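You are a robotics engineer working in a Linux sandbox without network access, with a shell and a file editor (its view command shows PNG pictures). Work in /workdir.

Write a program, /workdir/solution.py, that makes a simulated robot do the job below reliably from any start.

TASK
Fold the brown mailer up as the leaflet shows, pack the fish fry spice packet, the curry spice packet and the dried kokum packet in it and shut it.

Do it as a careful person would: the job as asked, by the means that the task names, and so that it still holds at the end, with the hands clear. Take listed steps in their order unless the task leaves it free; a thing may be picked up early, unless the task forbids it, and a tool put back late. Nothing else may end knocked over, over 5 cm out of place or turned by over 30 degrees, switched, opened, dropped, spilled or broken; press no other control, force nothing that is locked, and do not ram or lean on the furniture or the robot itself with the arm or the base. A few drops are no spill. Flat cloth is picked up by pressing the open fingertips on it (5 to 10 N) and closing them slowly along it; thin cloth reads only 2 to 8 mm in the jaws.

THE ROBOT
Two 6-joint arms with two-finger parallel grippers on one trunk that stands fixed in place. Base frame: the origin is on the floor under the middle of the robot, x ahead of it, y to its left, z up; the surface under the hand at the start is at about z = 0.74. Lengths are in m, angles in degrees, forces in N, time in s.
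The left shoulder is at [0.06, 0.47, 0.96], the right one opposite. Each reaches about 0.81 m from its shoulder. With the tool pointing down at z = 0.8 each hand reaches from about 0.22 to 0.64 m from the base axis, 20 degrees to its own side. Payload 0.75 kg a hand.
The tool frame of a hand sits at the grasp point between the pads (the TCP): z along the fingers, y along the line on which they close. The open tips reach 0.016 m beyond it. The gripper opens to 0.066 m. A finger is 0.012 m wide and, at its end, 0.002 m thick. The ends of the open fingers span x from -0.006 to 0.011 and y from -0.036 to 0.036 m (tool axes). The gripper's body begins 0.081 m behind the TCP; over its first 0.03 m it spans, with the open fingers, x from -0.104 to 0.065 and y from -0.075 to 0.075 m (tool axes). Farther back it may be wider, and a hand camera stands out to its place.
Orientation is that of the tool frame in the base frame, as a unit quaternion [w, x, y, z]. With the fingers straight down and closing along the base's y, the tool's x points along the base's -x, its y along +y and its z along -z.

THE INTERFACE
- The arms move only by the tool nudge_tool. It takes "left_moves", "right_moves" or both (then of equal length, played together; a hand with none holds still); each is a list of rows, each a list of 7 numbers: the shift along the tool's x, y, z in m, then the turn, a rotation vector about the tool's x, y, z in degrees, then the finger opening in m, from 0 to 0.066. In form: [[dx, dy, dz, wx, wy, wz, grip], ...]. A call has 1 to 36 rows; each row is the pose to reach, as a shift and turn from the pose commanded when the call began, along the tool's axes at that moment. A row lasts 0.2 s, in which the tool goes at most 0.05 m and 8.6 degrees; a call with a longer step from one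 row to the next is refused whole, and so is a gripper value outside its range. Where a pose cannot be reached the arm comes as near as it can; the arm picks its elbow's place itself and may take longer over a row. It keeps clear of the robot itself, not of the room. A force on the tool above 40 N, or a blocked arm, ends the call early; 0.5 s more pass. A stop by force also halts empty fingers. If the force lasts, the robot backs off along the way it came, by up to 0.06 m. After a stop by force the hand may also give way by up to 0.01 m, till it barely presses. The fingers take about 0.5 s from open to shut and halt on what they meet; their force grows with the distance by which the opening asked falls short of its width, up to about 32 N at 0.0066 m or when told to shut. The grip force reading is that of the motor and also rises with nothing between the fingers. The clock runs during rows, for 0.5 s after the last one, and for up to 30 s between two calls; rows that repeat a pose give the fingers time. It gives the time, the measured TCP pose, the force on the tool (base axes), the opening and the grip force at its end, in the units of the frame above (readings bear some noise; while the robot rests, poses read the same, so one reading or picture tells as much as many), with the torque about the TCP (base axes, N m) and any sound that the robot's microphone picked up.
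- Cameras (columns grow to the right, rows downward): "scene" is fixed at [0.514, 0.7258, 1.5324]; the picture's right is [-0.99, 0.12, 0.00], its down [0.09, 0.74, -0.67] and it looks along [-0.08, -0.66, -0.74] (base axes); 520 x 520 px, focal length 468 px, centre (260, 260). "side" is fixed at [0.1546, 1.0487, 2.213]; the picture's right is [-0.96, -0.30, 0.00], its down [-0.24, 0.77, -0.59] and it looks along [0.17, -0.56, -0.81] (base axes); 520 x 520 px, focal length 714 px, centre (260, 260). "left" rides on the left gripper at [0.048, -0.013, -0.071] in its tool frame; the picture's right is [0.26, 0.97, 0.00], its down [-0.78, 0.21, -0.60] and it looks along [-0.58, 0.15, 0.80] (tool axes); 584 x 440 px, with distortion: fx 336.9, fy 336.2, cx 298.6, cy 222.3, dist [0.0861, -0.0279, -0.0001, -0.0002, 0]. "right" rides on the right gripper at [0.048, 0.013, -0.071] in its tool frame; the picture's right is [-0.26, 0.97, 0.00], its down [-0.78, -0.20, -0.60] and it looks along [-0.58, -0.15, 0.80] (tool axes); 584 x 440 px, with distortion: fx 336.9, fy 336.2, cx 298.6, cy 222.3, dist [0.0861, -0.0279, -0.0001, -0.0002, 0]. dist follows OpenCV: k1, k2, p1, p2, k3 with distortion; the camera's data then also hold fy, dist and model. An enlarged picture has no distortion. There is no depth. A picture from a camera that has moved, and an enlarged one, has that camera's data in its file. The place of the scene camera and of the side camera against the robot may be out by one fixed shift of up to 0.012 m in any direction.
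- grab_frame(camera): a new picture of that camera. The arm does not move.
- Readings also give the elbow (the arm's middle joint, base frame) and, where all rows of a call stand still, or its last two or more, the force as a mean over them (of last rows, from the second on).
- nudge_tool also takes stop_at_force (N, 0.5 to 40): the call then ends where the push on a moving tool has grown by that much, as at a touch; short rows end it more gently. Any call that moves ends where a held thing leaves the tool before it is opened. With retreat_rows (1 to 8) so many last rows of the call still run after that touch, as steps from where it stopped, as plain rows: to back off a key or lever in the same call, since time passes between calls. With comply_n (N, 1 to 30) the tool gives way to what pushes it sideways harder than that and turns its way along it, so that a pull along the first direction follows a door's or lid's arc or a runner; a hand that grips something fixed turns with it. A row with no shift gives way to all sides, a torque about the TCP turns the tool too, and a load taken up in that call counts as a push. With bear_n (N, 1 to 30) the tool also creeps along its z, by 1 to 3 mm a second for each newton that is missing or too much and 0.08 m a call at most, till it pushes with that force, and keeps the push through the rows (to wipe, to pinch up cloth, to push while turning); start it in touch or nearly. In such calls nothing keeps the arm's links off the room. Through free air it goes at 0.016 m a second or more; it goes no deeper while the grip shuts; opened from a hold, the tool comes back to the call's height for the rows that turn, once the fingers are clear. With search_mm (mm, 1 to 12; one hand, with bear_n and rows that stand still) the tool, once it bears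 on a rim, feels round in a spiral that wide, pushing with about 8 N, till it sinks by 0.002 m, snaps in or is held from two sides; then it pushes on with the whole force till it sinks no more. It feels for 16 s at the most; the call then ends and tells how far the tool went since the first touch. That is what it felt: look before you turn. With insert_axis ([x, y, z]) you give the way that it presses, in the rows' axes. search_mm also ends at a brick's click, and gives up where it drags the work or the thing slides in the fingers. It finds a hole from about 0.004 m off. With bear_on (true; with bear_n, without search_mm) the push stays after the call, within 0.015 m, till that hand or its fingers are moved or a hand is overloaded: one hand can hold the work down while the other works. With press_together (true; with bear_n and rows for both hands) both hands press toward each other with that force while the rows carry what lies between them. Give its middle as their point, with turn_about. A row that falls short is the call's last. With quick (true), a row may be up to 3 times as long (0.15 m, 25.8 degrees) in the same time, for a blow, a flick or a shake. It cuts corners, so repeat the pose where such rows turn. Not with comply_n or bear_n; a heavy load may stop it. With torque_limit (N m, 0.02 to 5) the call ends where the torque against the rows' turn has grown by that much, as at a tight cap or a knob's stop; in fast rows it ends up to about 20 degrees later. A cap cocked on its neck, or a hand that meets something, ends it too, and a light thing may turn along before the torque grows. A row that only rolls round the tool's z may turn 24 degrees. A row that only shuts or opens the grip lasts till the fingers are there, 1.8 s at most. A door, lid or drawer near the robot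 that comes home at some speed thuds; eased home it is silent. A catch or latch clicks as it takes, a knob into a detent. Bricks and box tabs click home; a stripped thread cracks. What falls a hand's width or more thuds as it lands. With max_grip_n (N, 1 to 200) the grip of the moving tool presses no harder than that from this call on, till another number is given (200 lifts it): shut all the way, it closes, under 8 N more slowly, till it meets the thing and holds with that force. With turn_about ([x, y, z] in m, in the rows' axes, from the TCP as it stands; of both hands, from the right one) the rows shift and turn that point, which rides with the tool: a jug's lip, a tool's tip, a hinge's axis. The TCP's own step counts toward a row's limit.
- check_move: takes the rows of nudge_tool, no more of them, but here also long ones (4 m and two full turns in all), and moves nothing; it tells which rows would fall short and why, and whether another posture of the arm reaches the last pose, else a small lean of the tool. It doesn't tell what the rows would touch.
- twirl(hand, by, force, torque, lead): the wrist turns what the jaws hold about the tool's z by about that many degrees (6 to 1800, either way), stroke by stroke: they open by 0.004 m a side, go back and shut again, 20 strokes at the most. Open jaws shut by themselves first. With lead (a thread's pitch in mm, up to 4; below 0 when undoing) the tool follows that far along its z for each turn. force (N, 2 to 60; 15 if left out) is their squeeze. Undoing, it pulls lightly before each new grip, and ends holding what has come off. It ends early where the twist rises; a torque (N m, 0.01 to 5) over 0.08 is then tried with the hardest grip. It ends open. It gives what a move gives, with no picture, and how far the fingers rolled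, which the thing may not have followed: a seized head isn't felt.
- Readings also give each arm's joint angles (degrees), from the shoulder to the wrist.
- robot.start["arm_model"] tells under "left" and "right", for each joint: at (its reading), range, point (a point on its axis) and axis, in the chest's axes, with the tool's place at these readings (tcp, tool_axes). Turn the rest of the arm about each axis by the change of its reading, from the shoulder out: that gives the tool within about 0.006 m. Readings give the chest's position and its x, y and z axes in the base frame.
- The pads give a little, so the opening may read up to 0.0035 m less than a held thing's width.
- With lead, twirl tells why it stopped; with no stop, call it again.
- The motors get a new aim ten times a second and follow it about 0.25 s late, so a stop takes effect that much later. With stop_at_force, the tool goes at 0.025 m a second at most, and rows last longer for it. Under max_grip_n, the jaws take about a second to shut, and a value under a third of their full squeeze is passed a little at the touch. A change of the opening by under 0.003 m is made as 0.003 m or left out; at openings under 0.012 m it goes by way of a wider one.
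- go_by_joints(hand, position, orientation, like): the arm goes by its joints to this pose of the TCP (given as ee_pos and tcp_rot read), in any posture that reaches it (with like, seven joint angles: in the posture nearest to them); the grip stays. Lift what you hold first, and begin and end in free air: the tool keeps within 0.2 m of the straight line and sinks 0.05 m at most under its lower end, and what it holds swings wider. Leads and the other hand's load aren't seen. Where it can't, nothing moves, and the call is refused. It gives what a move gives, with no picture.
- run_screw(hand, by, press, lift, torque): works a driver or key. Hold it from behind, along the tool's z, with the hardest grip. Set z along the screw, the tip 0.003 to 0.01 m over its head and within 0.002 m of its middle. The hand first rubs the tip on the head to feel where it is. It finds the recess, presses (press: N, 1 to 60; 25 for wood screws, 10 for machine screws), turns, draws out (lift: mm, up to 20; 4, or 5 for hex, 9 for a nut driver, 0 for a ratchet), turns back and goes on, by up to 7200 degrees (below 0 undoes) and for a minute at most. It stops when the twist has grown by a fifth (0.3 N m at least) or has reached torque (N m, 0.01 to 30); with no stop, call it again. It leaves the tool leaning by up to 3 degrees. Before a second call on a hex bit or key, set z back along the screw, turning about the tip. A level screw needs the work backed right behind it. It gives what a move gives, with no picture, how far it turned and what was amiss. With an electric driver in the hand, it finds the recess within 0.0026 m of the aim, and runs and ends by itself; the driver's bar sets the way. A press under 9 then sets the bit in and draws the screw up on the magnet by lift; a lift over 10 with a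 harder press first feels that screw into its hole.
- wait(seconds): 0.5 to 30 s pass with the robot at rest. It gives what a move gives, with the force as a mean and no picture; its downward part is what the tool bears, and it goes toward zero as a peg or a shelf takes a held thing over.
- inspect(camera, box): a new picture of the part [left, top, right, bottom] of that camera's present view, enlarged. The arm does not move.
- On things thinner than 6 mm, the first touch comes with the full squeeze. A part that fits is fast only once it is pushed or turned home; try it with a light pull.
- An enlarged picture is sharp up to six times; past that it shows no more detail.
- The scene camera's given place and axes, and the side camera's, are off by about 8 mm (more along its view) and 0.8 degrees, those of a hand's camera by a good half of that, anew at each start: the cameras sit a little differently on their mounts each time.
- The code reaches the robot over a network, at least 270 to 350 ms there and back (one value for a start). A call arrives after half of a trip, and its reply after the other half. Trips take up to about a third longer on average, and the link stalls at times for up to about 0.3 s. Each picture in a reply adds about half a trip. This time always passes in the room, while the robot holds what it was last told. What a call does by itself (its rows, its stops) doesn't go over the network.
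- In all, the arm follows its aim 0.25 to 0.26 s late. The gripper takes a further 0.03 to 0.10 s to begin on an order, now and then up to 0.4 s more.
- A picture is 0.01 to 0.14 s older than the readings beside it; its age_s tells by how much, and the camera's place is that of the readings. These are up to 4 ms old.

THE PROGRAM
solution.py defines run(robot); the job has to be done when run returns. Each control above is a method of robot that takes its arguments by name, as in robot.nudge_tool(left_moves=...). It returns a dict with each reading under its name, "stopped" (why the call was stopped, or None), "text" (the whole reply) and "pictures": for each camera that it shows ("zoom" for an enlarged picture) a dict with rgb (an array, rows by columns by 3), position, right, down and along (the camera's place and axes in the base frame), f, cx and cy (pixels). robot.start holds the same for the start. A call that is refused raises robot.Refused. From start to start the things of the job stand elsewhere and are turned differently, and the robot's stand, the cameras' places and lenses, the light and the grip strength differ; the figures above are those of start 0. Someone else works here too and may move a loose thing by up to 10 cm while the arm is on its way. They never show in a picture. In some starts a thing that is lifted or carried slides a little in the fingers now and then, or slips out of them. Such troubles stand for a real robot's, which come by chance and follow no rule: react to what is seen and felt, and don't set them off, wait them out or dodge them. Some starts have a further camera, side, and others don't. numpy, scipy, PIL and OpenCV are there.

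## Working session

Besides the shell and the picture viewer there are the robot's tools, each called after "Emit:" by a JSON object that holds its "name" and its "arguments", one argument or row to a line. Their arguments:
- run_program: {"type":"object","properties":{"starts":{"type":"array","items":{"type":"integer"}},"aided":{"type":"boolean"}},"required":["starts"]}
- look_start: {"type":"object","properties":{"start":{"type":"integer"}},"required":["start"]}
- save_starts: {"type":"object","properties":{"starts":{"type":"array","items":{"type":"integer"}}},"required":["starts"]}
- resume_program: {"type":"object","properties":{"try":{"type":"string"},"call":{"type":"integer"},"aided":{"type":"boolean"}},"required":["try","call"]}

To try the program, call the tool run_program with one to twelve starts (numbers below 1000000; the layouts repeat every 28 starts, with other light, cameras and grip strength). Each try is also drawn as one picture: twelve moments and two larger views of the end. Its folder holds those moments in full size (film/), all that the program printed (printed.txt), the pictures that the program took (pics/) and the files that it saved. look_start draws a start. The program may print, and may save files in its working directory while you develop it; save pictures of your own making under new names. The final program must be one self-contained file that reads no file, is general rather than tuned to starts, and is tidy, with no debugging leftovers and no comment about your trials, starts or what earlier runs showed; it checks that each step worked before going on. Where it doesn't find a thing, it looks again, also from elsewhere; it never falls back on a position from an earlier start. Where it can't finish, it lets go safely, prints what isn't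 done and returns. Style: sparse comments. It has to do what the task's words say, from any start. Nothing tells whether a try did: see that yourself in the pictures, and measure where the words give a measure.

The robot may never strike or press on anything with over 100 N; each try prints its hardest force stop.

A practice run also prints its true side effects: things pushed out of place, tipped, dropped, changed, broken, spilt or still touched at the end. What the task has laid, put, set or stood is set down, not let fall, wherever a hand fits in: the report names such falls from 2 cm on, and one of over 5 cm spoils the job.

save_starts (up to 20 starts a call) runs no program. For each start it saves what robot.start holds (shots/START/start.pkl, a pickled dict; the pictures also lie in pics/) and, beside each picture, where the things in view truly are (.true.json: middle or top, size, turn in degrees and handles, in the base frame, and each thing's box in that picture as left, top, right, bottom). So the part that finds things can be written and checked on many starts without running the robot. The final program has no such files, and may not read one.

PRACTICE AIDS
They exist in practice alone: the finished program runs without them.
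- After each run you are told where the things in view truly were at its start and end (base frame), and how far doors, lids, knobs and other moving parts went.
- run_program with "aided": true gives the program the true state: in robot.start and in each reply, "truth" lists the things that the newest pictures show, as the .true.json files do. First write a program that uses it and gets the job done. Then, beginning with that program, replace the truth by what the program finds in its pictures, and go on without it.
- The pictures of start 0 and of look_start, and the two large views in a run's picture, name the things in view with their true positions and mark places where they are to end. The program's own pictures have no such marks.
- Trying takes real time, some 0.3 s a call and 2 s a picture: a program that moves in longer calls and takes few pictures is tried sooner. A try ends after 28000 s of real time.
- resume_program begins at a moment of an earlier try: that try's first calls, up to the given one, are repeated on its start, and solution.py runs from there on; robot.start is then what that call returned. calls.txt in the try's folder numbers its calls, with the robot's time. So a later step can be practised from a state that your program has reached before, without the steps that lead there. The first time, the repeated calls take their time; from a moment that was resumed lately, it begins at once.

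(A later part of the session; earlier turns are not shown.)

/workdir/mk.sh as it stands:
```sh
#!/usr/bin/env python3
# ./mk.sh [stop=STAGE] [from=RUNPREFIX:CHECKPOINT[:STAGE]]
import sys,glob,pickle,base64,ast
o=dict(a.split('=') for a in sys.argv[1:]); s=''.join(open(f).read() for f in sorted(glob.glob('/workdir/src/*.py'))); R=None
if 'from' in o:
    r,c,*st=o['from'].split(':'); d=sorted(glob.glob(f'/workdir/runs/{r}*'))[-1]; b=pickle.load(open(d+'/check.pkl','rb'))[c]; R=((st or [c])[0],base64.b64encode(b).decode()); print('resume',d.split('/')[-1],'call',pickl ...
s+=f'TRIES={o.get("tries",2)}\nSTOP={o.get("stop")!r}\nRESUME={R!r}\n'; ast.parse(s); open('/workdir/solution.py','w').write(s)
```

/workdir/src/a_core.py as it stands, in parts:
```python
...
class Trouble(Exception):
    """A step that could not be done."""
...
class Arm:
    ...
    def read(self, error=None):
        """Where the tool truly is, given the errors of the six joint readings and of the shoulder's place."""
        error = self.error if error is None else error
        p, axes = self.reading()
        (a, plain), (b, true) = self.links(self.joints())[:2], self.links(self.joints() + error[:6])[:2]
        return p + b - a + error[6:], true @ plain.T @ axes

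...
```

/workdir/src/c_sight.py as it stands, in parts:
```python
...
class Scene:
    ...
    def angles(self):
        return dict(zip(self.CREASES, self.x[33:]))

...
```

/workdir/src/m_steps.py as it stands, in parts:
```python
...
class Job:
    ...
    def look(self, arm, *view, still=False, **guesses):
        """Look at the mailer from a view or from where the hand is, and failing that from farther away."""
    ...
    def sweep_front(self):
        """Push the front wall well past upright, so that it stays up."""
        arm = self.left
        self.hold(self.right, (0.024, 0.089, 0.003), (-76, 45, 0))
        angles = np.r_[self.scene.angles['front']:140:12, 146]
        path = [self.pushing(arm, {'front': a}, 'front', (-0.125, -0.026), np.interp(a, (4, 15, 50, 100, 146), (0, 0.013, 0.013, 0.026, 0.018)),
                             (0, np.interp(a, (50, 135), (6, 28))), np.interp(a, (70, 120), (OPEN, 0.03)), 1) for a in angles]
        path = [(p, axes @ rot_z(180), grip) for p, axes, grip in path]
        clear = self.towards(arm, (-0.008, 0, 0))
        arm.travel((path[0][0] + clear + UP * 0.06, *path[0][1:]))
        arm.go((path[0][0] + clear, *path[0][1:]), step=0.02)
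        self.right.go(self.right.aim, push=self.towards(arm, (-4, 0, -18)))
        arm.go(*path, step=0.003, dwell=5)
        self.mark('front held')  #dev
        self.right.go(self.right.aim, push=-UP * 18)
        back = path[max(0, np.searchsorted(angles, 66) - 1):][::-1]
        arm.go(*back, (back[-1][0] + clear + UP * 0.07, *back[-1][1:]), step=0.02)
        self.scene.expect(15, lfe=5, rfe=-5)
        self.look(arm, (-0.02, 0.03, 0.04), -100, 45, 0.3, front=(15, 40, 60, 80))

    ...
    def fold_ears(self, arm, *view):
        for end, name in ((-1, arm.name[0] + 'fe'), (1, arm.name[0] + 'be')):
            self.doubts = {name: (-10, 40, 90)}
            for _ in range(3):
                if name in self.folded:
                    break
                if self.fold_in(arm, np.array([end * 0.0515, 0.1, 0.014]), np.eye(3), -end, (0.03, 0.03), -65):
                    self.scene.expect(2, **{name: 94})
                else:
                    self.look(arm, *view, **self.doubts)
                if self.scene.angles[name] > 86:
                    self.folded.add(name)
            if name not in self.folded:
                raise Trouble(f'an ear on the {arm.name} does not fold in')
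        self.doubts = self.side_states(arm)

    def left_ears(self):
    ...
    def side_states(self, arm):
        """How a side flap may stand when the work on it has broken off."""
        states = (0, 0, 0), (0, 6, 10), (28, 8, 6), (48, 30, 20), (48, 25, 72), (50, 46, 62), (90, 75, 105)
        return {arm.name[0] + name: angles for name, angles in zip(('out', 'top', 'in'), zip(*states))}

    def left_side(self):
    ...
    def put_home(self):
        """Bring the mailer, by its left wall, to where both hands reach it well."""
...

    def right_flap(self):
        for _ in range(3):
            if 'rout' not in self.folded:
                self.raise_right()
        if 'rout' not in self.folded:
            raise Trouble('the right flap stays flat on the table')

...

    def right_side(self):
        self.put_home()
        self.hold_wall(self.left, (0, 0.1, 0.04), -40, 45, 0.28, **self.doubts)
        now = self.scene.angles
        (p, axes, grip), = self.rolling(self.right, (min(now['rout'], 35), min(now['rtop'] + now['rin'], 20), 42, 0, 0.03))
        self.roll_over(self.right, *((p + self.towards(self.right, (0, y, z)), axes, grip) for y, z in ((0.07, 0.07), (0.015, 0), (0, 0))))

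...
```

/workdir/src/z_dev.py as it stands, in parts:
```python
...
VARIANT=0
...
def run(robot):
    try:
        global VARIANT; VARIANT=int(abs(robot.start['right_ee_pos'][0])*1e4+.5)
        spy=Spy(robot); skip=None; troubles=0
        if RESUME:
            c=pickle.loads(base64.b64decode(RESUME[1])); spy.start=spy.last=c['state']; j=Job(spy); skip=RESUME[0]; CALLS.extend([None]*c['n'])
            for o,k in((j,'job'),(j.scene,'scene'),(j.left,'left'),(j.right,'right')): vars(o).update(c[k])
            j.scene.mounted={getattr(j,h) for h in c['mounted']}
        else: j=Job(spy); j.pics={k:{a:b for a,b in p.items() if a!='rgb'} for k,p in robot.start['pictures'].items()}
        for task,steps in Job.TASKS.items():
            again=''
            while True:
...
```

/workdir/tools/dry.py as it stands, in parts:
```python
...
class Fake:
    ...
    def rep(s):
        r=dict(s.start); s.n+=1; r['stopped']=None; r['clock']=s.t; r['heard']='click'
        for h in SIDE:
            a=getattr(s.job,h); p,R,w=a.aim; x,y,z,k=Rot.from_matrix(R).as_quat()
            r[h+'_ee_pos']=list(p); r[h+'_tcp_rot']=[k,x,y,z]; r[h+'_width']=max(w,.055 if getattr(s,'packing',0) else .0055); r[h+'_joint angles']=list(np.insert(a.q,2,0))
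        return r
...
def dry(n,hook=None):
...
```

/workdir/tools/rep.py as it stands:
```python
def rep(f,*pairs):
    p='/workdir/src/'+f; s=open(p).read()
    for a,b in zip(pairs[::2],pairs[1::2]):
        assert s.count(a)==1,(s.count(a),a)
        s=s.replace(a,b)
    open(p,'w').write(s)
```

```bash
cd /workdir && python3 - <<'E'
exec(open('/workdir/tools/rep.py').read())
rep('m_steps.py', """                raise Trouble(f'an ear on the {arm.name} does not fold in')
        self.doubts = self.side_states(arm)
""", """                raise Trouble(f'an ear on the {arm.name} does not fold in')
""")
rep('m_steps.py', """        states = (0, 0, 0), (0, 6, 10), (28, 8, 6), (48, 30, 20), (48, 25, 72), (50, 46, 62), (90, 75, 105)
        return {arm.name[0] + name: angles for name, angles in zip(('out', 'top', 'in'), zip(*states))}
""", """        names = [arm.name[0] + name for name in ('out', 'top', 'in')]
        states = np.array([(0, 0, 0), (0, 6, 10), (28, 8, 6), (48, 30, 20), (48, 25, 72), (50, 46, 62), (90, 75, 105)])
        unlike = np.abs(states - [self.scene.angles[name] for name in names]).sum(1)
        return dict(zip(names, states[np.argsort(-unlike)].T))
""")
rep('m_steps.py', """        arm = self.left
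        self.look(arm, (0, 0.16, 0.02), -60, 40, 0.28, **self.doubts)
""", """        arm, self.doubts = self.left, self.side_states(self.left)
        self.look(arm, (0, 0.16, 0.02), -60, 40, 0.28, **self.doubts)
""")
rep('m_steps.py', """    def right_flap(self):
        for _ in range(3):
""", """    def right_flap(self):
        self.doubts = self.side_states(self.right)
        for _ in range(3):
""")
rep('m_steps.py', """    def right_side(self):
        self.put_home()
""", """    def right_side(self):
        self.doubts = self.side_states(self.right)
        self.put_home()
""")
rep('z_dev.py', "        global VARIANT; VARIANT=int(abs(robot.start['right_ee_pos'][0])*1e4+.5)\n", "")
s=open('tools/dry.py').read()
s=s.replace("max(w,.055 if getattr(s,'packing',0) else .0055)","max(w,.055 if getattr(s,'packing',0) else .008 if any(x.name in('drag_home','take_wall') for x in __import__('traceback').extract_stack()) else .0055)")
open('tools/dry.py','w').write(s)
E
./mk.sh tries=2 && time python3 tools/dry.py all
```

```text
0 260 calls 587 s  25x LEAN right 3.5 -4.0 [0.35 0.01 0.82] {('front_wall', 1092, 'l', 'hands'): -3, ('right_latch', 1354, 'r', 'hands'): -1}
real	1m51.481s
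user	1m45.618s
sys	0m1.176s
```

Emit:
{"name": "run_program", "arguments": {
  "starts": [25,11,2,3,4,6,8,9,10,12],
  "aided": true
}}

```text
start 25: the program ran to its end; ended at 689 s after 339 calls; force stops 0; side effects: none; picture: runs/072_start25/film.png
truly, at the start (base frame, m): brown mailer middle [0.376, 0.14, 0.741], turned -62.0 degrees; fish fry spice packet middle [0.651, -0.174, 0.752], turned 126.0 degrees; brown mailer inside top [0.379, 0.142, 0.743], turned -62.0 degrees; curry spice packet middle [0.571, -0.226, 0.752], turned 119.0 degrees; dried kokum packet middle [0.492, -0.278, 0.752], turned 125.0 degrees; brown mailer front wall middle [0.298, 0.099, 0.741], turned to -0.0 degrees (shut 90.0, open 0.0); brown mailer right front ear middle [0.357, -0.009, 0.741], turned to -0.0 degrees (shut 90.0, open 0.0); brown mailer right outer wall middle [0.442, 0.017, 0.741], turned to -0.0 degrees (shut 90.0, open 0.0); brown mailer right wall top middle [0.46, -0.019, 0.741], turned to 0.0 degrees (shut 90.0, open 0.0); brown mailer back wall middle [0.453, 0.182, 0.741], turned to -0.0 degrees (shut 90.0, open 0.0); brown mailer right back ear middle [0.51, 0.072, 0.741], turned to 0.0 degrees (shut 90.0, open 0.0); brown mailer left front ear middle [0.242, 0.208, 0.741], turned to -0.0 degrees (shut 90.0, open 0.0); brown mailer right inner wall middle [0.479, -0.053, 0.741], turned to 0.0 degrees (shut 90.0, open 0.0); brown mailer left outer wall middle [0.31, 0.264, 0.741], turned to -0.0 degrees (shut 90.0, open 0.0); brown mailer left back ear middle [0.394, 0.289, 0.741], turned to 0.0 degrees (shut 90.0, open 0.0); brown mailer left wall top middle [0.291, 0.299, 0.741], turned to 0.0 degrees (shut 90.0, open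 0.0)
truly, at the end (base frame, m): brown mailer middle [0.329, 0.109, 0.741], turned -92.0 degrees; fish fry spice packet middle [0.33, 0.106, 0.783], turned -91.0 degrees; brown mailer inside top [0.333, 0.108, 0.743], turned -92.0 degrees; curry spice packet middle [0.329, 0.111, 0.751], turned 90.0 degrees; dried kokum packet middle [0.33, 0.104, 0.767], turned 87.0 degrees; brown mailer left wall top middle [0.333, 0.209, 0.814], turned to 94.7 degrees (shut 90.0, open 0.0); brown mailer left outer wall middle [0.333, 0.212, 0.778], turned to 89.7 degrees (shut 90.0, open 0.0); brown mailer left front ear middle [0.303, 0.21, 0.777], turned to 89.5 degrees (shut 90.0, open 0.0); brown mailer left lid wing middle [0.335, 0.199, 0.786], turned to 93.5 degrees (shut 90.0, open 0.0); brown mailer left inner wall middle [0.332, 0.205, 0.778], turned to 84.8 degrees (shut 90.0, open 0.0); brown mailer left back ear middle [0.361, 0.208, 0.776], turned to 89.5 degrees (shut 90.0, open 0.0); brown mailer right wall top middle [0.326, 0.008, 0.814], turned to 93.2 degrees (shut 90.0, open 0.0); brown mailer right outer wall middle [0.326, 0.005, 0.778], turned to 89.6 degrees (shut 90.0, open 0.0); brown mailer right front ear middle [0.297, 0.009, 0.777], turned to 89.5 degrees (shut 90.0, open 0.0); brown mailer right inner wall middle [0.326, 0.012, 0.779], turned to 86.2 degrees (shut 90.0, open 0.0); brown mailer right lid wing middle [0.329, 0.018, 0.786], turned to 93.8 degrees (shut 90.0, open 0.0)
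truly, parts that move: brown mailer front wall turns from 90 (shut) to 0 (open) degrees: -0 at the start, -0 to 138 on the way, 89.3 at the end; brown mailer right front ear turns from 90 (shut) to 0 (open) degrees: -0 at the start, -7.3 to 172 on the way, 89.5 at the end; brown mailer right outer wall turns from 90 (shut) to 0 (open) degrees: -0 at the start, -0 to 90.3 on the way, 89.6 at the end; brown mailer right wall top turns from 90 (shut) to 0 (open) degrees: 0 at the start, -0.2 to 98.9 on the way, 93.2 at the end; brown mailer back wall turns from 90 (shut) to 0 (open) degrees: -0 at the start, -0 to 150.4 on the way, 91 at the end; brown mailer right back ear turns from 90 (shut) to 0 (open) degrees: 0 at the start, -37.2 to 172 on the way, 89.5 at the end; brown mailer left front ear turns from 90 (shut) to 0 (open) degrees: -0 at the start, -6.9 to 172 on the way, 89.5 at the end; brown mailer right inner wall turns from 90 (shut) to 0 (open) degrees: 0 at the start, 0 to 112 on the way, 86.2 at the end

start 11: the program ran to its end; ended at 644 s after 318 calls; force stops 0; side effects: none; picture: runs/072_start11/film.png
truly, at the start (base frame, m): brown mailer middle [0.342, 0.041, 0.741], turned -94.0 degrees; fish fry spice packet middle [0.364, -0.317, 0.752], turned -81.0 degrees; brown mailer inside top [0.346, 0.041, 0.743], turned -94.0 degrees; curry spice packet middle [0.459, -0.307, 0.752], turned -88.0 degrees; dried kokum packet middle [0.553, -0.296, 0.752], turned -82.0 degrees; narrow parcel tray middle [0.459, -0.307, 0.745], turned -84.0 degrees; brown mailer right inner wall middle [0.325, -0.177, 0.741], turned to 0.0 degrees (shut 90.0, open 0.0); brown mailer right wall top middle [0.328, -0.138, 0.741],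 turned to 0.0 degrees (shut 90.0, open 0.0); brown mailer front wall middle [0.254, 0.048, 0.741], turned to -0.0 degrees (shut 90.0, open 0.0); brown mailer right front ear middle [0.246, -0.075, 0.741], turned to -0.0 degrees (shut 90.0, open 0.0); brown mailer right outer wall middle [0.331, -0.099, 0.741], turned to -0.0 degrees (shut 90.0, open 0.0); brown mailer back wall middle [0.43, 0.034, 0.741], turned to -0.0 degrees (shut 90.0, open 0.0); brown mailer left front ear middle [0.265, 0.17, 0.741], turned to -0.0 degrees (shut 90.0, open 0.0); brown mailer right back ear middle [0.419, -0.088, 0.741], turned to 0.0 degrees (shut 90.0, open 0.0); brown mailer left outer wall middle [0.353, 0.18, 0.741], turned to -0.0 degrees (shut 90.0, open 0.0); brown mailer left back ear middle [0.438, 0.157, 0.741], turned to 0.0 degrees (shut 90.0, open 0.0)
truly, at the end (base frame, m): brown mailer middle [0.35, 0.111, 0.741], turned -99.0 degrees; fish fry spice packet middle [0.351, 0.115, 0.751], turned -97.0 degrees; curry spice packet middle [0.348, 0.109, 0.767], turned -98.0 degrees; dried kokum packet middle [0.349, 0.112, 0.783], turned -99.0 degrees; brown mailer left wall top middle [0.365, 0.21, 0.814], turned to 93.2 degrees (shut 90.0, open 0.0); brown mailer left front ear middle [0.336, 0.214, 0.777], turned to 89.5 degrees (shut 90.0, open 0.0); brown mailer left outer wall middle [0.366, 0.213, 0.778], turned to 89.6 degrees (shut 90.0, open 0.0); brown mailer left lid wing middle [0.366, 0.201, 0.786], turned to 91.1 degrees (shut 90.0, open 0.0); brown mailer left inner wall middle [0.365, 0.206, 0.779], turned to 86.3 degrees (shut 90.0, open 0.0); brown mailer left back ear middle [0.393, 0.205, 0.776], turned to 89.5 degrees (shut 90.0, open 0.0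); brown mailer right wall top middle [0.335, 0.012, 0.814], turned to 94.0 degrees (shut 90.0, open 0.0); narrow parcel tray middle [0.459, -0.307, 0.745], turned -84.0 degrees; brown mailer right outer wall middle [0.334, 0.008, 0.778], turned to 89.6 degrees (shut 90.0, open 0.0); brown mailer right front ear middle [0.306, 0.016, 0.777], turned to 89.5 degrees (shut 90.0, open 0.0); brown mailer right lid wing middle [0.338, 0.021, 0.786], turned to 92.7 degrees (shut 90.0, open 0.0); brown mailer right inner wall middle [0.335, 0.016, 0.778], turned to 85.4 degrees (shut 90.0, open 0.0)
truly, parts that move: brown mailer right inner wall turns from 90 (shut) to 0 (open) degrees: 0 at the start, 0 to 111.2 on the way, 85.4 at the end; brown mailer right wall top turns from 90 (shut) to 0 (open) degrees: 0 at the start, -0.2 to 99 on the way, 94 at the end; brown mailer front wall turns from 90 (shut) to 0 (open) degrees: -0 at the start, -0 to 137.5 on the way, 89.3 at the end; brown mailer right front ear turns from 90 (shut) to 0 (open) degrees: -0 at the start, -8.8 to 172 on the way, 89.5 at the end; brown mailer right outer wall turns from 90 (shut) to 0 (open) degrees: -0 at the start, -0 to 90.4 on the way, 89.6 at the end; brown mailer back wall turns from 90 (shut) to 0 (open) degrees: -0 at the start, -0 to 150.2 on the way, 91 at the end; brown mailer left front ear turns from 90 (shut) to 0 (open) degrees: -0 at the start, -5.5 to 172 on the way, 89.5 at the end; brown mailer right back ear turns from 90 (shut) to 0 (open) degrees: 0 at the start, -37.7 to 172 on the way, 89.5 at the end

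start 2: the program ran to its end; ended at 715 s after 362 calls; force stops 2, the hardest at 40 N; side effects: spice mailer lid is still touched; spice mailer right roll is still touched; picture: runs/072_start2/film.png
truly, at the start (base frame, m): brown mailer middle [0.364, 0.18, 0.741], turned -88.0 degrees; fish fry spice packet middle [0.482, -0.341, 0.752], turned 43.0 degrees; brown mailer inside top [0.368, 0.18, 0.743], turned -88.0 degrees; curry spice packet middle [0.42, -0.269, 0.752], turned 36.0 degrees; dried kokum packet middle [0.359, -0.197, 0.752], turned 42.0 degrees; narrow parcel tray middle [0.42, -0.269, 0.745], turned 40.0 degrees; brown mailer right outer wall middle [0.368, 0.04, 0.741], turned to -0.0 degrees (shut 90.0, open 0.0); brown mailer right front ear middle [0.281, 0.055, 0.741], turned to -0.0 degrees (shut 90.0, open 0.0); brown mailer right wall top middle [0.37, 0.001, 0.741], turned to 0.0 degrees (shut 90.0, open 0.0); brown mailer right back ear middle [0.454, 0.06, 0.741], turned to 0.0 degrees (shut 90.0, open 0.0); brown mailer right inner wall middle [0.371, -0.038, 0.741], turned to 0.0 degrees (shut 90.0, open 0.0); brown mailer front wall middle [0.277, 0.178, 0.741], turned to -0.0 degrees (shut 90.0, open 0.0); brown mailer back wall middle [0.452, 0.183, 0.741], turned to -0.0 degrees (shut 90.0, open 0.0); brown mailer right lid wing middle [0.541, 0.067, 0.741], turned to 0.0 degrees (shut 90.0, open 0.0); brown mailer lid middle [0.539, 0.186, 0.741], turned to -0.0 degrees (shut 90.0, open 0.0); brown mailer left front ear middle [0.274, 0.3, 0.741], turned to -0.0 degrees (shut 90.0, open 0.0)
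truly, at the end (base frame, m): brown mailer middle [0.335, 0.111, 0.741], turned -95.0 degrees; fish fry spice packet middle [0.336, 0.115, 0.751], turned 86.0 degrees; brown mailer inside top [0.339, 0.111, 0.743], turned -95.0 degrees; curry spice packet middle [0.333, 0.111, 0.767], turned 86.0 degrees; dried kokum packet middle [0.336, 0.114, 0.783], turned 85.0 degrees; brown mailer right wall top middle [0.326, 0.011, 0.814], turned to 94.9 degrees (shut 90.0, open 0.0); brown mailer left front ear middle [0.316, 0.213, 0.777], turned to 89.6 degrees (shut 90.0, open 0.0); brown mailer right lid wing middle [0.329, 0.021, 0.786], turned to 93.8 degrees (shut 90.0, open 0.0); brown mailer left wall top middle [0.345, 0.211, 0.814], turned to 93.8 degrees (shut 90.0, open 0.0); brown mailer left outer wall middle [0.345, 0.214, 0.778], turned to 89.7 degrees (shut 90.0, open 0.0); brown mailer left inner wall middle [0.345, 0.207, 0.778], turned to 85.6 degrees (shut 90.0, open 0.0); brown mailer right inner wall middle [0.326, 0.015, 0.778], turned to 84.5 degrees (shut 90.0, open 0.0); brown mailer right outer wall middle [0.325, 0.008, 0.778], turned to 89.6 degrees (shut 90.0, open 0.0); brown mailer right front ear middle [0.297, 0.014, 0.777], turned to 89.5 degrees (shut 90.0, open 0.0); brown mailer left lid wing middle [0.346, 0.202, 0.786], turned to 90.0 degrees (shut 90.0, open 0.0); brown mailer right back ear middle [0.354, 0.009, 0.776], turned to 89.5 degrees (shut 90.0, open 0.0)
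truly, parts that move: brown mailer right outer wall turns from 90 (shut) to 0 (open) degrees: -0 at the start, -0 to 90.3 on the way, 89.6 at the end; brown mailer right front ear turns from 90 (shut) to 0 (open) degrees: -0 at the start, -8.1 to 172 on the way, 89.5 at the end; brown mailer right wall top turns from 90 (shut) to 0 (open) degrees: 0 at the start, -0.1 to 99 on the way, 94.9 at the end; brown mailer right back ear turns from 90 (shut) to 0 (open) degrees: 0 at the start, -37.8 to 172 on the way, 89.5 at the end; brown mailer right inner wall turns from 90 (shut) to 0 (open) degrees: 0 at the start, 0 to 110.5 on the way, 84.5 at the end; brown mailer front wall turns from 90 (shut) to 0 (open) degrees: -0 at the start, -0 to 139 on the way, 89.3 at the end; brown mailer back wall turns from 90 (shut) to 0 (open) degrees: -0 at the start, -0 to 150.2 on the way, 91 at the end; brown mailer right lid wing turns from 90 (shut) to 0 (open) degrees: 0 at the start, -21.1 to 172 on the way, 93.8 at the end
TROUBLE the lid does not stay shut
TROUBLE a move was cut short
TROUBLE a move was cut short
FAILED Trouble('a move was cut short')

start 3: the program ran to its end; ended at 729 s after 350 calls; force stops 0; side effects: none; picture: runs/072_start3/film.png
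truly, at the start (base frame, m): brown mailer middle [0.4, 0.159, 0.741], turned -69.0 degrees; fish fry spice packet middle [0.419, -0.285, 0.752], turned -94.0 degrees; brown mailer inside top [0.404, 0.16, 0.743], turned -69.0 degrees; curry spice packet middle [0.513, -0.296, 0.752], turned -101.0 degrees; dried kokum packet middle [0.607, -0.308, 0.752], turned -95.0 degrees; brown mailer front wall middle [0.318, 0.127, 0.741], turned to -0.0 degrees (shut 90.0, open 0.0); brown mailer right front ear middle [0.364, 0.013, 0.741], turned to -0.0 degrees (shut 90.0, open 0.0); brown mailer right outer wall middle [0.451, 0.028, 0.741], turned to -0.0 degrees (shut 90.0, open 0.0); brown mailer left front ear middle [0.275, 0.242, 0.741], turned to -0.0 degrees (shut 90.0, open 0.0); brown mailer back wall middle [0.482, 0.191, 0.741], turned to -0.0 degrees (shut 90.0, open 0.0); brown mailer right wall top middle [0.465, -0.009, 0.741], turned to 0.0 degrees (shut 90.0, open 0.0); brown mailer left outer wall middle [0.349, 0.289, 0.741], turned to -0.0 degrees (shut 90.0, open 0.0); brown mailer right back ear middle [0.525, 0.076, 0.741], turned to 0.0 degrees (shut 90.0, open 0.0); brown mailer right inner wall middle [0.479, -0.045, 0.741], turned to 0.0 degrees (shut 90.0, open 0.0); brown mailer left wall top middle [0.335, 0.326, 0.741], turned to 0.0 degrees (shut 90.0, open 0.0); brown mailer left back ear middle [0.436, 0.305, 0.741], turned to 0.0 degrees (shut 90.0, open 0.0)
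truly, at the end (base frame, m): brown mailer middle [0.328, 0.11, 0.741], turned -93.0 degrees; fish fry spice packet middle [0.328, 0.114, 0.751], turned -93.0 degrees; brown mailer inside top [0.332, 0.11, 0.743], turned -93.0 degrees; curry spice packet middle [0.329, 0.11, 0.767], turned -93.0 degrees; dried kokum packet middle [0.327, 0.11, 0.783], turned -94.0 degrees; brown mailer left wall top middle [0.334, 0.21, 0.814], turned to 93.1 degrees (shut 90.0, open 0.0); brown mailer left outer wall middle [0.334, 0.214, 0.778], turned to 89.6 degrees (shut 90.0, open 0.0); brown mailer left front ear middle [0.305, 0.212, 0.777], turned to 89.6 degrees (shut 90.0, open 0.0); brown mailer left lid wing middle [0.336, 0.202, 0.786], turned to 90.3 degrees (shut 90.0, open 0.0); brown mailer left inner wall middle [0.334, 0.206, 0.779], turned to 86.3 degrees (shut 90.0, open 0.0); brown mailer left back ear middle [0.362, 0.208, 0.776], turned to 89.7 degrees (shut 90.0, open 0.0); brown mailer right wall top middle [0.323, 0.01, 0.814], turned to 93.9 degrees (shut 90.0, open 0.0); brown mailer right outer wall middle [0.322, 0.007, 0.778], turned to 89.6 degrees (shut 90.0, open 0.0); brown mailer right front ear middle [0.293, 0.012, 0.777], turned to 89.5 degrees (shut 90.0, open 0.0); brown mailer right lid wing middle [0.325, 0.02, 0.786], turned to 93.8 degrees (shut 90.0, open 0.0); brown mailer right inner wall middle [0.323, 0.014, 0.778], turned to 85.5 degrees (shut 90.0, open 0.0)
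truly, parts that move: brown mailer front wall turns from 90 (shut) to 0 (open) degrees: -0 at the start, -0 to 131.1 on the way, 89.3 at the end; brown mailer right front ear turns from 90 (shut) to 0 (open) degrees: -0 at the start, -1.3 to 172 on the way, 89.5 at the end; brown mailer right outer wall turns from 90 (shut) to 0 (open) degrees: -0 at the start, -0 to 90.3 on the way, 89.6 at the end; brown mailer left front ear turns from 90 (shut) to 0 (open) degrees: -0 at the start, -0 to 172 on the way, 89.6 at the end; brown mailer back wall turns from 90 (shut) to 0 (open) degrees: -0 at the start, -0 to 150.2 on the way, 91 at the end; brown mailer right wall top turns from 90 (shut) to 0 (open) degrees: 0 at the start, -0.1 to 98.9 on the way, 93.9 at the end; brown mailer left outer wall turns from 90 (shut) to 0 (open) degrees: -0 at the start, -0 to 90.4 on the way, 89.6 at the end; brown mailer right back ear turns from 90 (shut) to 0 (open) degrees: 0 at the start, -38.2 to 172 on the way, 89.5 at the end

start 4: the program ran to its end; ended at 714 s after 358 calls; force stops 0; side effects: none; picture: runs/072_start4/film.png
truly, at the start (base frame, m): brown mailer middle [0.293, 0.215, 0.741], turned -60.0 degrees; fish fry spice packet middle [0.44, -0.294, 0.752], turned 39.0 degrees; brown mailer inside top [0.296, 0.217, 0.743], turned -60.0 degrees; curry spice packet middle [0.384, -0.217, 0.752], turned 32.0 degrees; dried kokum packet middle [0.328, -0.141, 0.752], turned 38.0 degrees; brown mailer right outer wall middle [0.362, 0.094, 0.741], turned to -0.0 degrees (shut 90.0, open 0.0); brown mailer right front ear middle [0.279, 0.066, 0.741], turned to -0.0 degrees (shut 90.0, open 0.0); brown mailer right wall top middle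 [0.382, 0.059, 0.741], turned to 0.0 degrees (shut 90.0, open 0.0); brown mailer right back ear middle [0.429, 0.152, 0.741], turned to 0.0 degrees (shut 90.0, open 0.0); brown mailer front wall middle [0.217, 0.172, 0.741], turned to -0.0 degrees (shut 90.0, open 0.0); brown mailer right inner wall middle [0.402, 0.026, 0.741], turned to 0.0 degrees (shut 90.0, open 0.0); narrow parcel tray middle [0.384, -0.217, 0.745], turned 36.0 degrees; brown mailer back wall middle [0.369, 0.259, 0.741], turned to -0.0 degrees (shut 90.0, open 0.0); brown mailer right lid wing middle [0.502, 0.199, 0.741], turned to 0.0 degrees (shut 90.0, open 0.0); brown mailer lid middle [0.444, 0.302, 0.741], turned to -0.0 degrees (shut 90.0, open 0.0); brown mailer left front ear middle [0.156, 0.279, 0.741], turned to -0.0 degrees (shut 90.0, open 0.0)
truly, at the end (base frame, m): brown mailer middle [0.324, 0.112, 0.741], turned -93.0 degrees; fish fry spice packet middle [0.322, 0.119, 0.751], turned 89.0 degrees; brown mailer inside top [0.328, 0.111, 0.743], turned -93.0 degrees; curry spice packet middle [0.321, 0.109, 0.767], turned 88.0 degrees; dried kokum packet middle [0.322, 0.112, 0.783], turned 88.0 degrees; brown mailer left wall top middle [0.328, 0.212, 0.814], turned to 93.4 degrees (shut 90.0, open 0.0); narrow parcel tray middle [0.384, -0.217, 0.745], turned 36.0 degrees; brown mailer left outer wall middle [0.328, 0.215, 0.778], turned to 89.6 degrees (shut 90.0, open 0.0); brown mailer left front ear middle [0.299, 0.213, 0.777], turned to 89.5 degrees (shut 90.0, open 0.0); brown mailer left lid wing middle [0.33, 0.201, 0.786], turned to 94.1 degrees (shut 90.0, open 0.0); brown mailer left inner wall middle [0.328, 0.208, 0.778], turned to 86.0 degrees (shut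 90.0, open 0.0); brown mailer left back ear middle [0.356, 0.21, 0.776], turned to 89.5 degrees (shut 90.0, open 0.0); brown mailer right wall top middle [0.319, 0.011, 0.814], turned to 92.9 degrees (shut 90.0, open 0.0); brown mailer right outer wall middle [0.319, 0.008, 0.778], turned to 89.6 degrees (shut 90.0, open 0.0); brown mailer right front ear middle [0.29, 0.013, 0.777], turned to 89.5 degrees (shut 90.0, open 0.0); brown mailer right lid wing middle [0.322, 0.021, 0.786], turned to 92.3 degrees (shut 90.0, open 0.0)
truly, parts that move: brown mailer right outer wall turns from 90 (shut) to 0 (open) degrees: -0 at the start, -0.1 to 90.3 on the way, 89.6 at the end; brown mailer right front ear turns from 90 (shut) to 0 (open) degrees: -0 at the start, -1.3 to 172 on the way, 89.5 at the end; brown mailer right wall top turns from 90 (shut) to 0 (open) degrees: 0 at the start, -0.2 to 98.9 on the way, 92.9 at the end; brown mailer right back ear turns from 90 (shut) to 0 (open) degrees: 0 at the start, -39.2 to 172 on the way, 89.5 at the end; brown mailer front wall turns from 90 (shut) to 0 (open) degrees: -0 at the start, -0 to 126.5 on the way, 89.3 at the end; brown mailer right inner wall turns from 90 (shut) to 0 (open) degrees: 0 at the start, 0 to 110.3 on the way, 85.3 at the end; brown mailer back wall turns from 90 (shut) to 0 (open) degrees: -0 at the start, -0 to 150.1 on the way, 91 at the end; brown mailer right lid wing turns from 90 (shut) to 0 (open) degrees: 0 at the start, -18.8 to 172 on the way, 92.3 at the end

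start 6: the program ran to its end; ended at 776 s after 388 calls; force stops 2, the hardest at 47 N; side effects: spice mailer lid is still touched; picture: runs/072_start6/film.png
truly, at the start (base frame, m): brown mailer middle [0.376, 0.271, 0.741], turned -112.0 degrees; fish fry spice packet middle [0.43, -0.269, 0.752], turned -79.0 degrees; brown mailer inside top [0.38, 0.27, 0.743], turned -112.0 degrees; curry spice packet middle [0.524, -0.255, 0.752], turned -86.0 degrees; dried kokum packet middle [0.618, -0.241, 0.752], turned -80.0 degrees; brown mailer right inner wall middle [0.295, 0.068, 0.741], turned to 0.0 degrees (shut 90.0, open 0.0); brown mailer right outer wall middle [0.324, 0.141, 0.741], turned to -0.0 degrees (shut 90.0, open 0.0); brown mailer right front ear middle [0.25, 0.189, 0.741], turned to -0.0 degrees (shut 90.0, open 0.0); brown mailer right wall top middle [0.309, 0.104, 0.741], turned to 0.0 degrees (shut 90.0, open 0.0); narrow parcel tray middle [0.524, -0.255, 0.745], turned -82.0 degrees; brown mailer right back ear middle [0.411, 0.125, 0.741], turned to 0.0 degrees (shut 90.0, open 0.0); brown mailer front wall middle [0.294, 0.304, 0.741], turned to 0.0 degrees (shut 90.0, open 0.0); brown mailer back wall middle [0.458, 0.238, 0.741], turned to -0.0 degrees (shut 90.0, open 0.0); brown mailer right lid wing middle [0.493, 0.096, 0.741], turned to 0.0 degrees (shut 90.0, open 0.0); brown mailer lid middle [0.538, 0.206, 0.741], turned to -0.0 degrees (shut 90.0, open 0.0); brown mailer left front ear middle [0.341, 0.417, 0.741], turned to -0.0 degrees (shut 90.0, open 0.0)
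truly, at the end (base frame, m): brown mailer middle [0.373, 0.086, 0.741], turned -103.0 degrees; fish fry spice packet middle [0.373, 0.093, 0.751], turned -104.0 degrees; brown mailer inside top [0.377, 0.085, 0.743], turned -103.0 degrees; curry spice packet middle [0.372, 0.088, 0.767], turned -103.0 degrees; dried kokum packet middle [0.372, 0.09, 0.783], turned -104.0 degrees; brown mailer left wall top middle [0.396, 0.184, 0.814], turned to 93.3 degrees (shut 90.0, open 0.0); brown mailer left lid wing middle [0.396, 0.174, 0.786], turned to 93.7 degrees (shut 90.0, open 0.0); brown mailer left front ear middle [0.367, 0.19, 0.777], turned to 89.5 degrees (shut 90.0, open 0.0); brown mailer left inner wall middle [0.395, 0.18, 0.779], turned to 86.1 degrees (shut 90.0, open 0.0); brown mailer left outer wall middle [0.397, 0.187, 0.778], turned to 89.6 degrees (shut 90.0, open 0.0); brown mailer left back ear middle [0.423, 0.178, 0.776], turned to 89.5 degrees (shut 90.0, open 0.0); brown mailer lid middle [0.373, 0.086, 0.812], turned to 91.5 degrees (shut 90.0, open 0.0); brown mailer tuck flap middle [0.325, 0.097, 0.777], turned to 88.1 degrees (shut 90.0, open 0.0); brown mailer front wall middle [0.322, 0.098, 0.778], turned to 89.3 degrees (shut 90.0, open 0.0); brown mailer back wall middle [0.423, 0.075, 0.778], turned to 91.1 degrees (shut 90.0, open 0.0); brown mailer right lid wing middle [0.355, -0.002, 0.786], turned to 94.2 degrees (shut 90.0, open 0.0)
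truly, parts that move: brown mailer right inner wall turns from 90 (shut) to 0 (open) degrees: 0 at the start, 0 to 110.4 on the way, 85.9 at the end; brown mailer right outer wall turns from 90 (shut) to 0 (open) degrees: -0 at the start, -0 to 90.3 on the way, 89.6 at the end; brown mailer right front ear turns from 90 (shut) to 0 (open) degrees: -0 at the start, -1.3 to 172 on the way, 89.5 at the end; brown mailer right wall top turns from 90 (shut) to 0 (open) degrees: 0 at the start, -0.1 to 98.3 on the way, 93.5 at the end; brown mailer right back ear turns from 90 (shut) to 0 (open) degrees: 0 at the start, -29.2 to 172 on the way, 89.5 at the end; brown mailer front wall turns from 90 (shut) to 0 (open) degrees: 0 at the start, 0 to 121.4 on the way, 89.3 at the end; brown mailer back wall turns from 90 (shut) to 0 (open) degrees: -0 at the start, -0 to 147.6 on the way, 91.1 at the end; brown mailer right lid wing turns from 90 (shut) to 0 (open) degrees: 0 at the start, -22.2 to 172 on the way, 94.2 at the end
TROUBLE the lid does not stay shut
TROUBLE a move was cut short
TROUBLE a move was cut short
FAILED Trouble('a move was cut short')

start 8: the program ran to its end; ended at 693 s after 335 calls; force stops 0; side effects: none; picture: runs/072_start8/film.png
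truly, at the start (base frame, m): brown mailer middle [0.391, 0.277, 0.741], turned -99.0 degrees; fish fry spice packet middle [0.44, -0.265, 0.752], turned 13.0 degrees; brown mailer inside top [0.395, 0.276, 0.743], turned -99.0 degrees; curry spice packet middle [0.424, -0.172, 0.752], turned 6.0 degrees; dried kokum packet middle [0.407, -0.078, 0.752], turned 12.0 degrees; narrow parcel tray middle [0.424, -0.172, 0.745], turned 10.0 degrees; brown mailer right outer wall middle [0.37, 0.138, 0.741], turned to -0.0 degrees (shut 90.0, open 0.0); brown mailer right front ear middle [0.287, 0.168, 0.741], turned to -0.0 degrees (shut 90.0, open 0.0); brown mailer right inner wall middle [0.359, 0.061, 0.741], turned to 0.0 degrees (shut 90.0, open 0.0); brown mailer right wall top middle [0.364, 0.099, 0.741], turned to 0.0 degrees (shut 90.0, open 0.0); brown mailer right back ear middle [0.459, 0.142, 0.741], turned to 0.0 degrees (shut 90.0, open 0.0); brown mailer front wall middle [0.305, 0.29, 0.741], turned to -0.0 degrees (shut 90.0, open 0.0); brown mailer back wall middle [0.479, 0.264, 0.741], turned to -0.0 degrees (shut 90.0, open 0.0); brown mailer right lid wing middle [0.545, 0.133, 0.741], turned to 0.0 degrees (shut 90.0, open 0.0); brown mailer lid middle [0.564, 0.251, 0.741], turned to -0.0 degrees (shut 90.0, open 0.0); brown mailer left front ear middle [0.324, 0.411, 0.741], turned to -0.0 degrees (shut 90.0, open 0.0)
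truly, at the end (base frame, m): brown mailer middle [0.351, 0.116, 0.741], turned -98.0 degrees; fish fry spice packet middle [0.348, 0.12, 0.751], turned 82.0 degrees; brown mailer inside top [0.355, 0.115, 0.743], turned -98.0 degrees; curry spice packet middle [0.347, 0.114, 0.767], turned 83.0 degrees; dried kokum packet middle [0.35, 0.12, 0.783], turned 82.0 degrees; brown mailer left wall top middle [0.365, 0.215, 0.814], turned to 93.2 degrees (shut 90.0, open 0.0); brown mailer left front ear middle [0.337, 0.219, 0.777], turned to 89.5 degrees (shut 90.0, open 0.0); brown mailer left outer wall middle [0.366, 0.218, 0.778], turned to 89.6 degrees (shut 90.0, open 0.0); brown mailer left lid wing middle [0.366, 0.206, 0.786], turned to 92.3 degrees (shut 90.0, open 0.0); brown mailer left inner wall middle [0.365, 0.211, 0.779], turned to 86.2 degrees (shut 90.0, open 0.0); narrow parcel tray middle [0.423, -0.174, 0.745], turned 10.0 degrees; brown mailer left back ear middle [0.393, 0.211, 0.776], turned to 89.5 degrees (shut 90.0, open 0.0); brown mailer right wall top middle [0.336, 0.017, 0.814], turned to 92.8 degrees (shut 90.0, open 0.0); brown mailer right outer wall middle [0.336, 0.014, 0.778], turned to 89.6 degrees (shut 90.0, open 0.0); brown mailer right front ear middle [0.307, 0.021, 0.777], turned to 89.5 degrees (shut 90.0, open 0.0); brown mailer right lid wing middle [0.34, 0.026, 0.786], turned to 92.8 degrees (shut 90.0, open 0.0)
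truly, parts that move: brown mailer right outer wall turns from 90 (shut) to 0 (open) degrees: -0 at the start, -0 to 90.3 on the way, 89.6 at the end; brown mailer right front ear turns from 90 (shut) to 0 (open) degrees: -0 at the start, -8.1 to 172 on the way, 89.5 at the end; brown mailer right inner wall turns from 90 (shut) to 0 (open) degrees: 0 at the start, 0 to 111.4 on the way, 86.3 at the end; brown mailer right wall top turns from 90 (shut) to 0 (open) degrees: 0 at the start, -0.1 to 99 on the way, 92.8 at the end; brown mailer right back ear turns from 90 (shut) to 0 (open) degrees: 0 at the start, -38.2 to 172 on the way, 89.5 at the end; brown mailer front wall turns from 90 (shut) to 0 (open) degrees: -0 at the start, -0 to 139 on the way, 89.3 at the end; brown mailer back wall turns from 90 (shut) to 0 (open) degrees: -0 at the start, -0 to 151 on the way, 91 at the end; brown mailer right lid wing turns from 90 (shut) to 0 (open) degrees: 0 at the start, -21.4 to 172 on the way, 92.8 at the end

start 9: the program ran to its end; ended at 653 s after 365 calls; force stops 0; side effects: none; picture: runs/072_start9/film.png
truly, at the start (base frame, m): brown mailer middle [0.328, 0.069, 0.741], turned -105.0 degrees; fish fry spice packet middle [0.421, -0.37, 0.752], turned -52.0 degrees; brown mailer inside top [0.332, 0.068, 0.743], turned -105.0 degrees; curry spice packet middle [0.499, -0.316, 0.752], turned -59.0 degrees; dried kokum packet middle [0.577, -0.261, 0.752], turned -53.0 degrees; brown mailer back wall middle [0.413, 0.046, 0.741], turned to -0.0 degrees (shut 90.0, open 0.0); brown mailer front wall middle [0.244, 0.092, 0.741], turned to -0.0 degrees (shut 90.0, open 0.0); brown mailer right back ear middle [0.379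, -0.072, 0.741], turned to 0.0 degrees (shut 90.0, open 0.0); brown mailer right outer wall middle [0.291, -0.066, 0.741], turned to -0.0 degrees (shut 90.0, open 0.0); narrow parcel tray middle [0.499, -0.316, 0.745], turned -55.0 degrees; brown mailer left back ear middle [0.444, 0.165, 0.741], turned to 0.0 degrees (shut 90.0, open 0.0); brown mailer lid middle [0.496, 0.023, 0.741], turned to -0.0 degrees (shut 90.0, open 0.0); brown mailer left outer wall middle [0.365, 0.204, 0.741], turned to -0.0 degrees (shut 90.0, open 0.0); brown mailer right front ear middle [0.212, -0.026, 0.741], turned to -0.0 degrees (shut 90.0, open 0.0); brown mailer right wall top middle [0.281, -0.104, 0.741], turned to 0.0 degrees (shut 90.0, open 0.0); brown mailer left front ear middle [0.277, 0.21, 0.741], turned to -0.0 degrees (shut 90.0, open 0.0)
truly, at the end (base frame, m): brown mailer middle [0.334, 0.111, 0.742], turned -88.0 degrees; fish fry spice packet middle [0.421, -0.37, 0.752], turned -52.0 degrees; brown mailer inside top [0.338, 0.112, 0.743], turned -88.0 degrees; curry spice packet middle [0.499, -0.316, 0.752], turned -59.0 degrees; dried kokum packet middle [0.577, -0.261, 0.752], turned -53.0 degrees; narrow parcel tray middle [0.499, -0.316, 0.745], turned -55.0 degrees; brown mailer left wall top middle [0.33, 0.211, 0.814], turned to 94.9 degrees (shut 90.0, open 0.0); brown mailer left lid wing middle [0.41, 0.233, 0.855], turned to -3.2 degrees (shut 90.0, open 0.0); brown mailer left front ear middle [0.302, 0.21, 0.776], turned to 89.5 degrees (shut 90.0, open 0.0); brown mailer left outer wall middle [0.33, 0.215, 0.778], turned to 89.7 degrees (shut 90.0, open 0.0); brown mailer left inner wall middle [0.33, 0.208, 0.778], turned to 85.2 degrees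 (shut 90.0, open 0.0); brown mailer left back ear middle [0.359, 0.213, 0.777], turned to 89.5 degrees (shut 90.0, open 0.0); brown mailer front wall middle [0.283, 0.109, 0.778], turned to 90.2 degrees (shut 90.0, open 0.0); brown mailer lid middle [0.413, 0.114, 0.856], turned to -33.0 degrees (shut 90.0, open 0.0); brown mailer tuck flap middle [0.459, 0.116, 0.925], turned to 0.1 degrees (shut 90.0, open 0.0); brown mailer back wall middle [0.386, 0.113, 0.778], turned to 89.6 degrees (shut 90.0, open 0.0)
truly, parts that move: brown mailer back wall turns from 90 (shut) to 0 (open) degrees: -0 at the start, -0 to 150.7 on the way, 89.6 at the end; brown mailer front wall turns from 90 (shut) to 0 (open) degrees: -0 at the start, -0 to 138.3 on the way, 90.2 at the end; brown mailer right back ear turns from 90 (shut) to 0 (open) degrees: 0 at the start, -38 to 172 on the way, 89.5 at the end; brown mailer right outer wall turns from 90 (shut) to 0 (open) degrees: -0 at the start, -0 to 90.3 on the way, 89.6 at the end; brown mailer left back ear turns from 90 (shut) to 0 (open) degrees: 0 at the start, -42.4 to 172 on the way, 89.5 at the end; brown mailer lid turns from 90 (shut) to 0 (open) degrees: -0 at the start, -61 to 1.7 on the way, -33 at the end; brown mailer left outer wall turns from 90 (shut) to 0 (open) degrees: -0 at the start, -0.1 to 90.4 on the way, 89.7 at the end; brown mailer right front ear turns from 90 (shut) to 0 (open) degrees: -0 at the start, -11 to 172 on the way, 89.5 at the end
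TROUBLE the fish fry packet is not to be seen
TROUBLE the fish fry packet is not to be seen
TROUBLE the fish fry packet is not to be seen
FAILED Trouble('the fish fry packet is not to be seen')

start 10: the program ran to its end; ended at 625 s after 315 calls; force stops 0; side effects: none; picture: runs/072_start10/film.png
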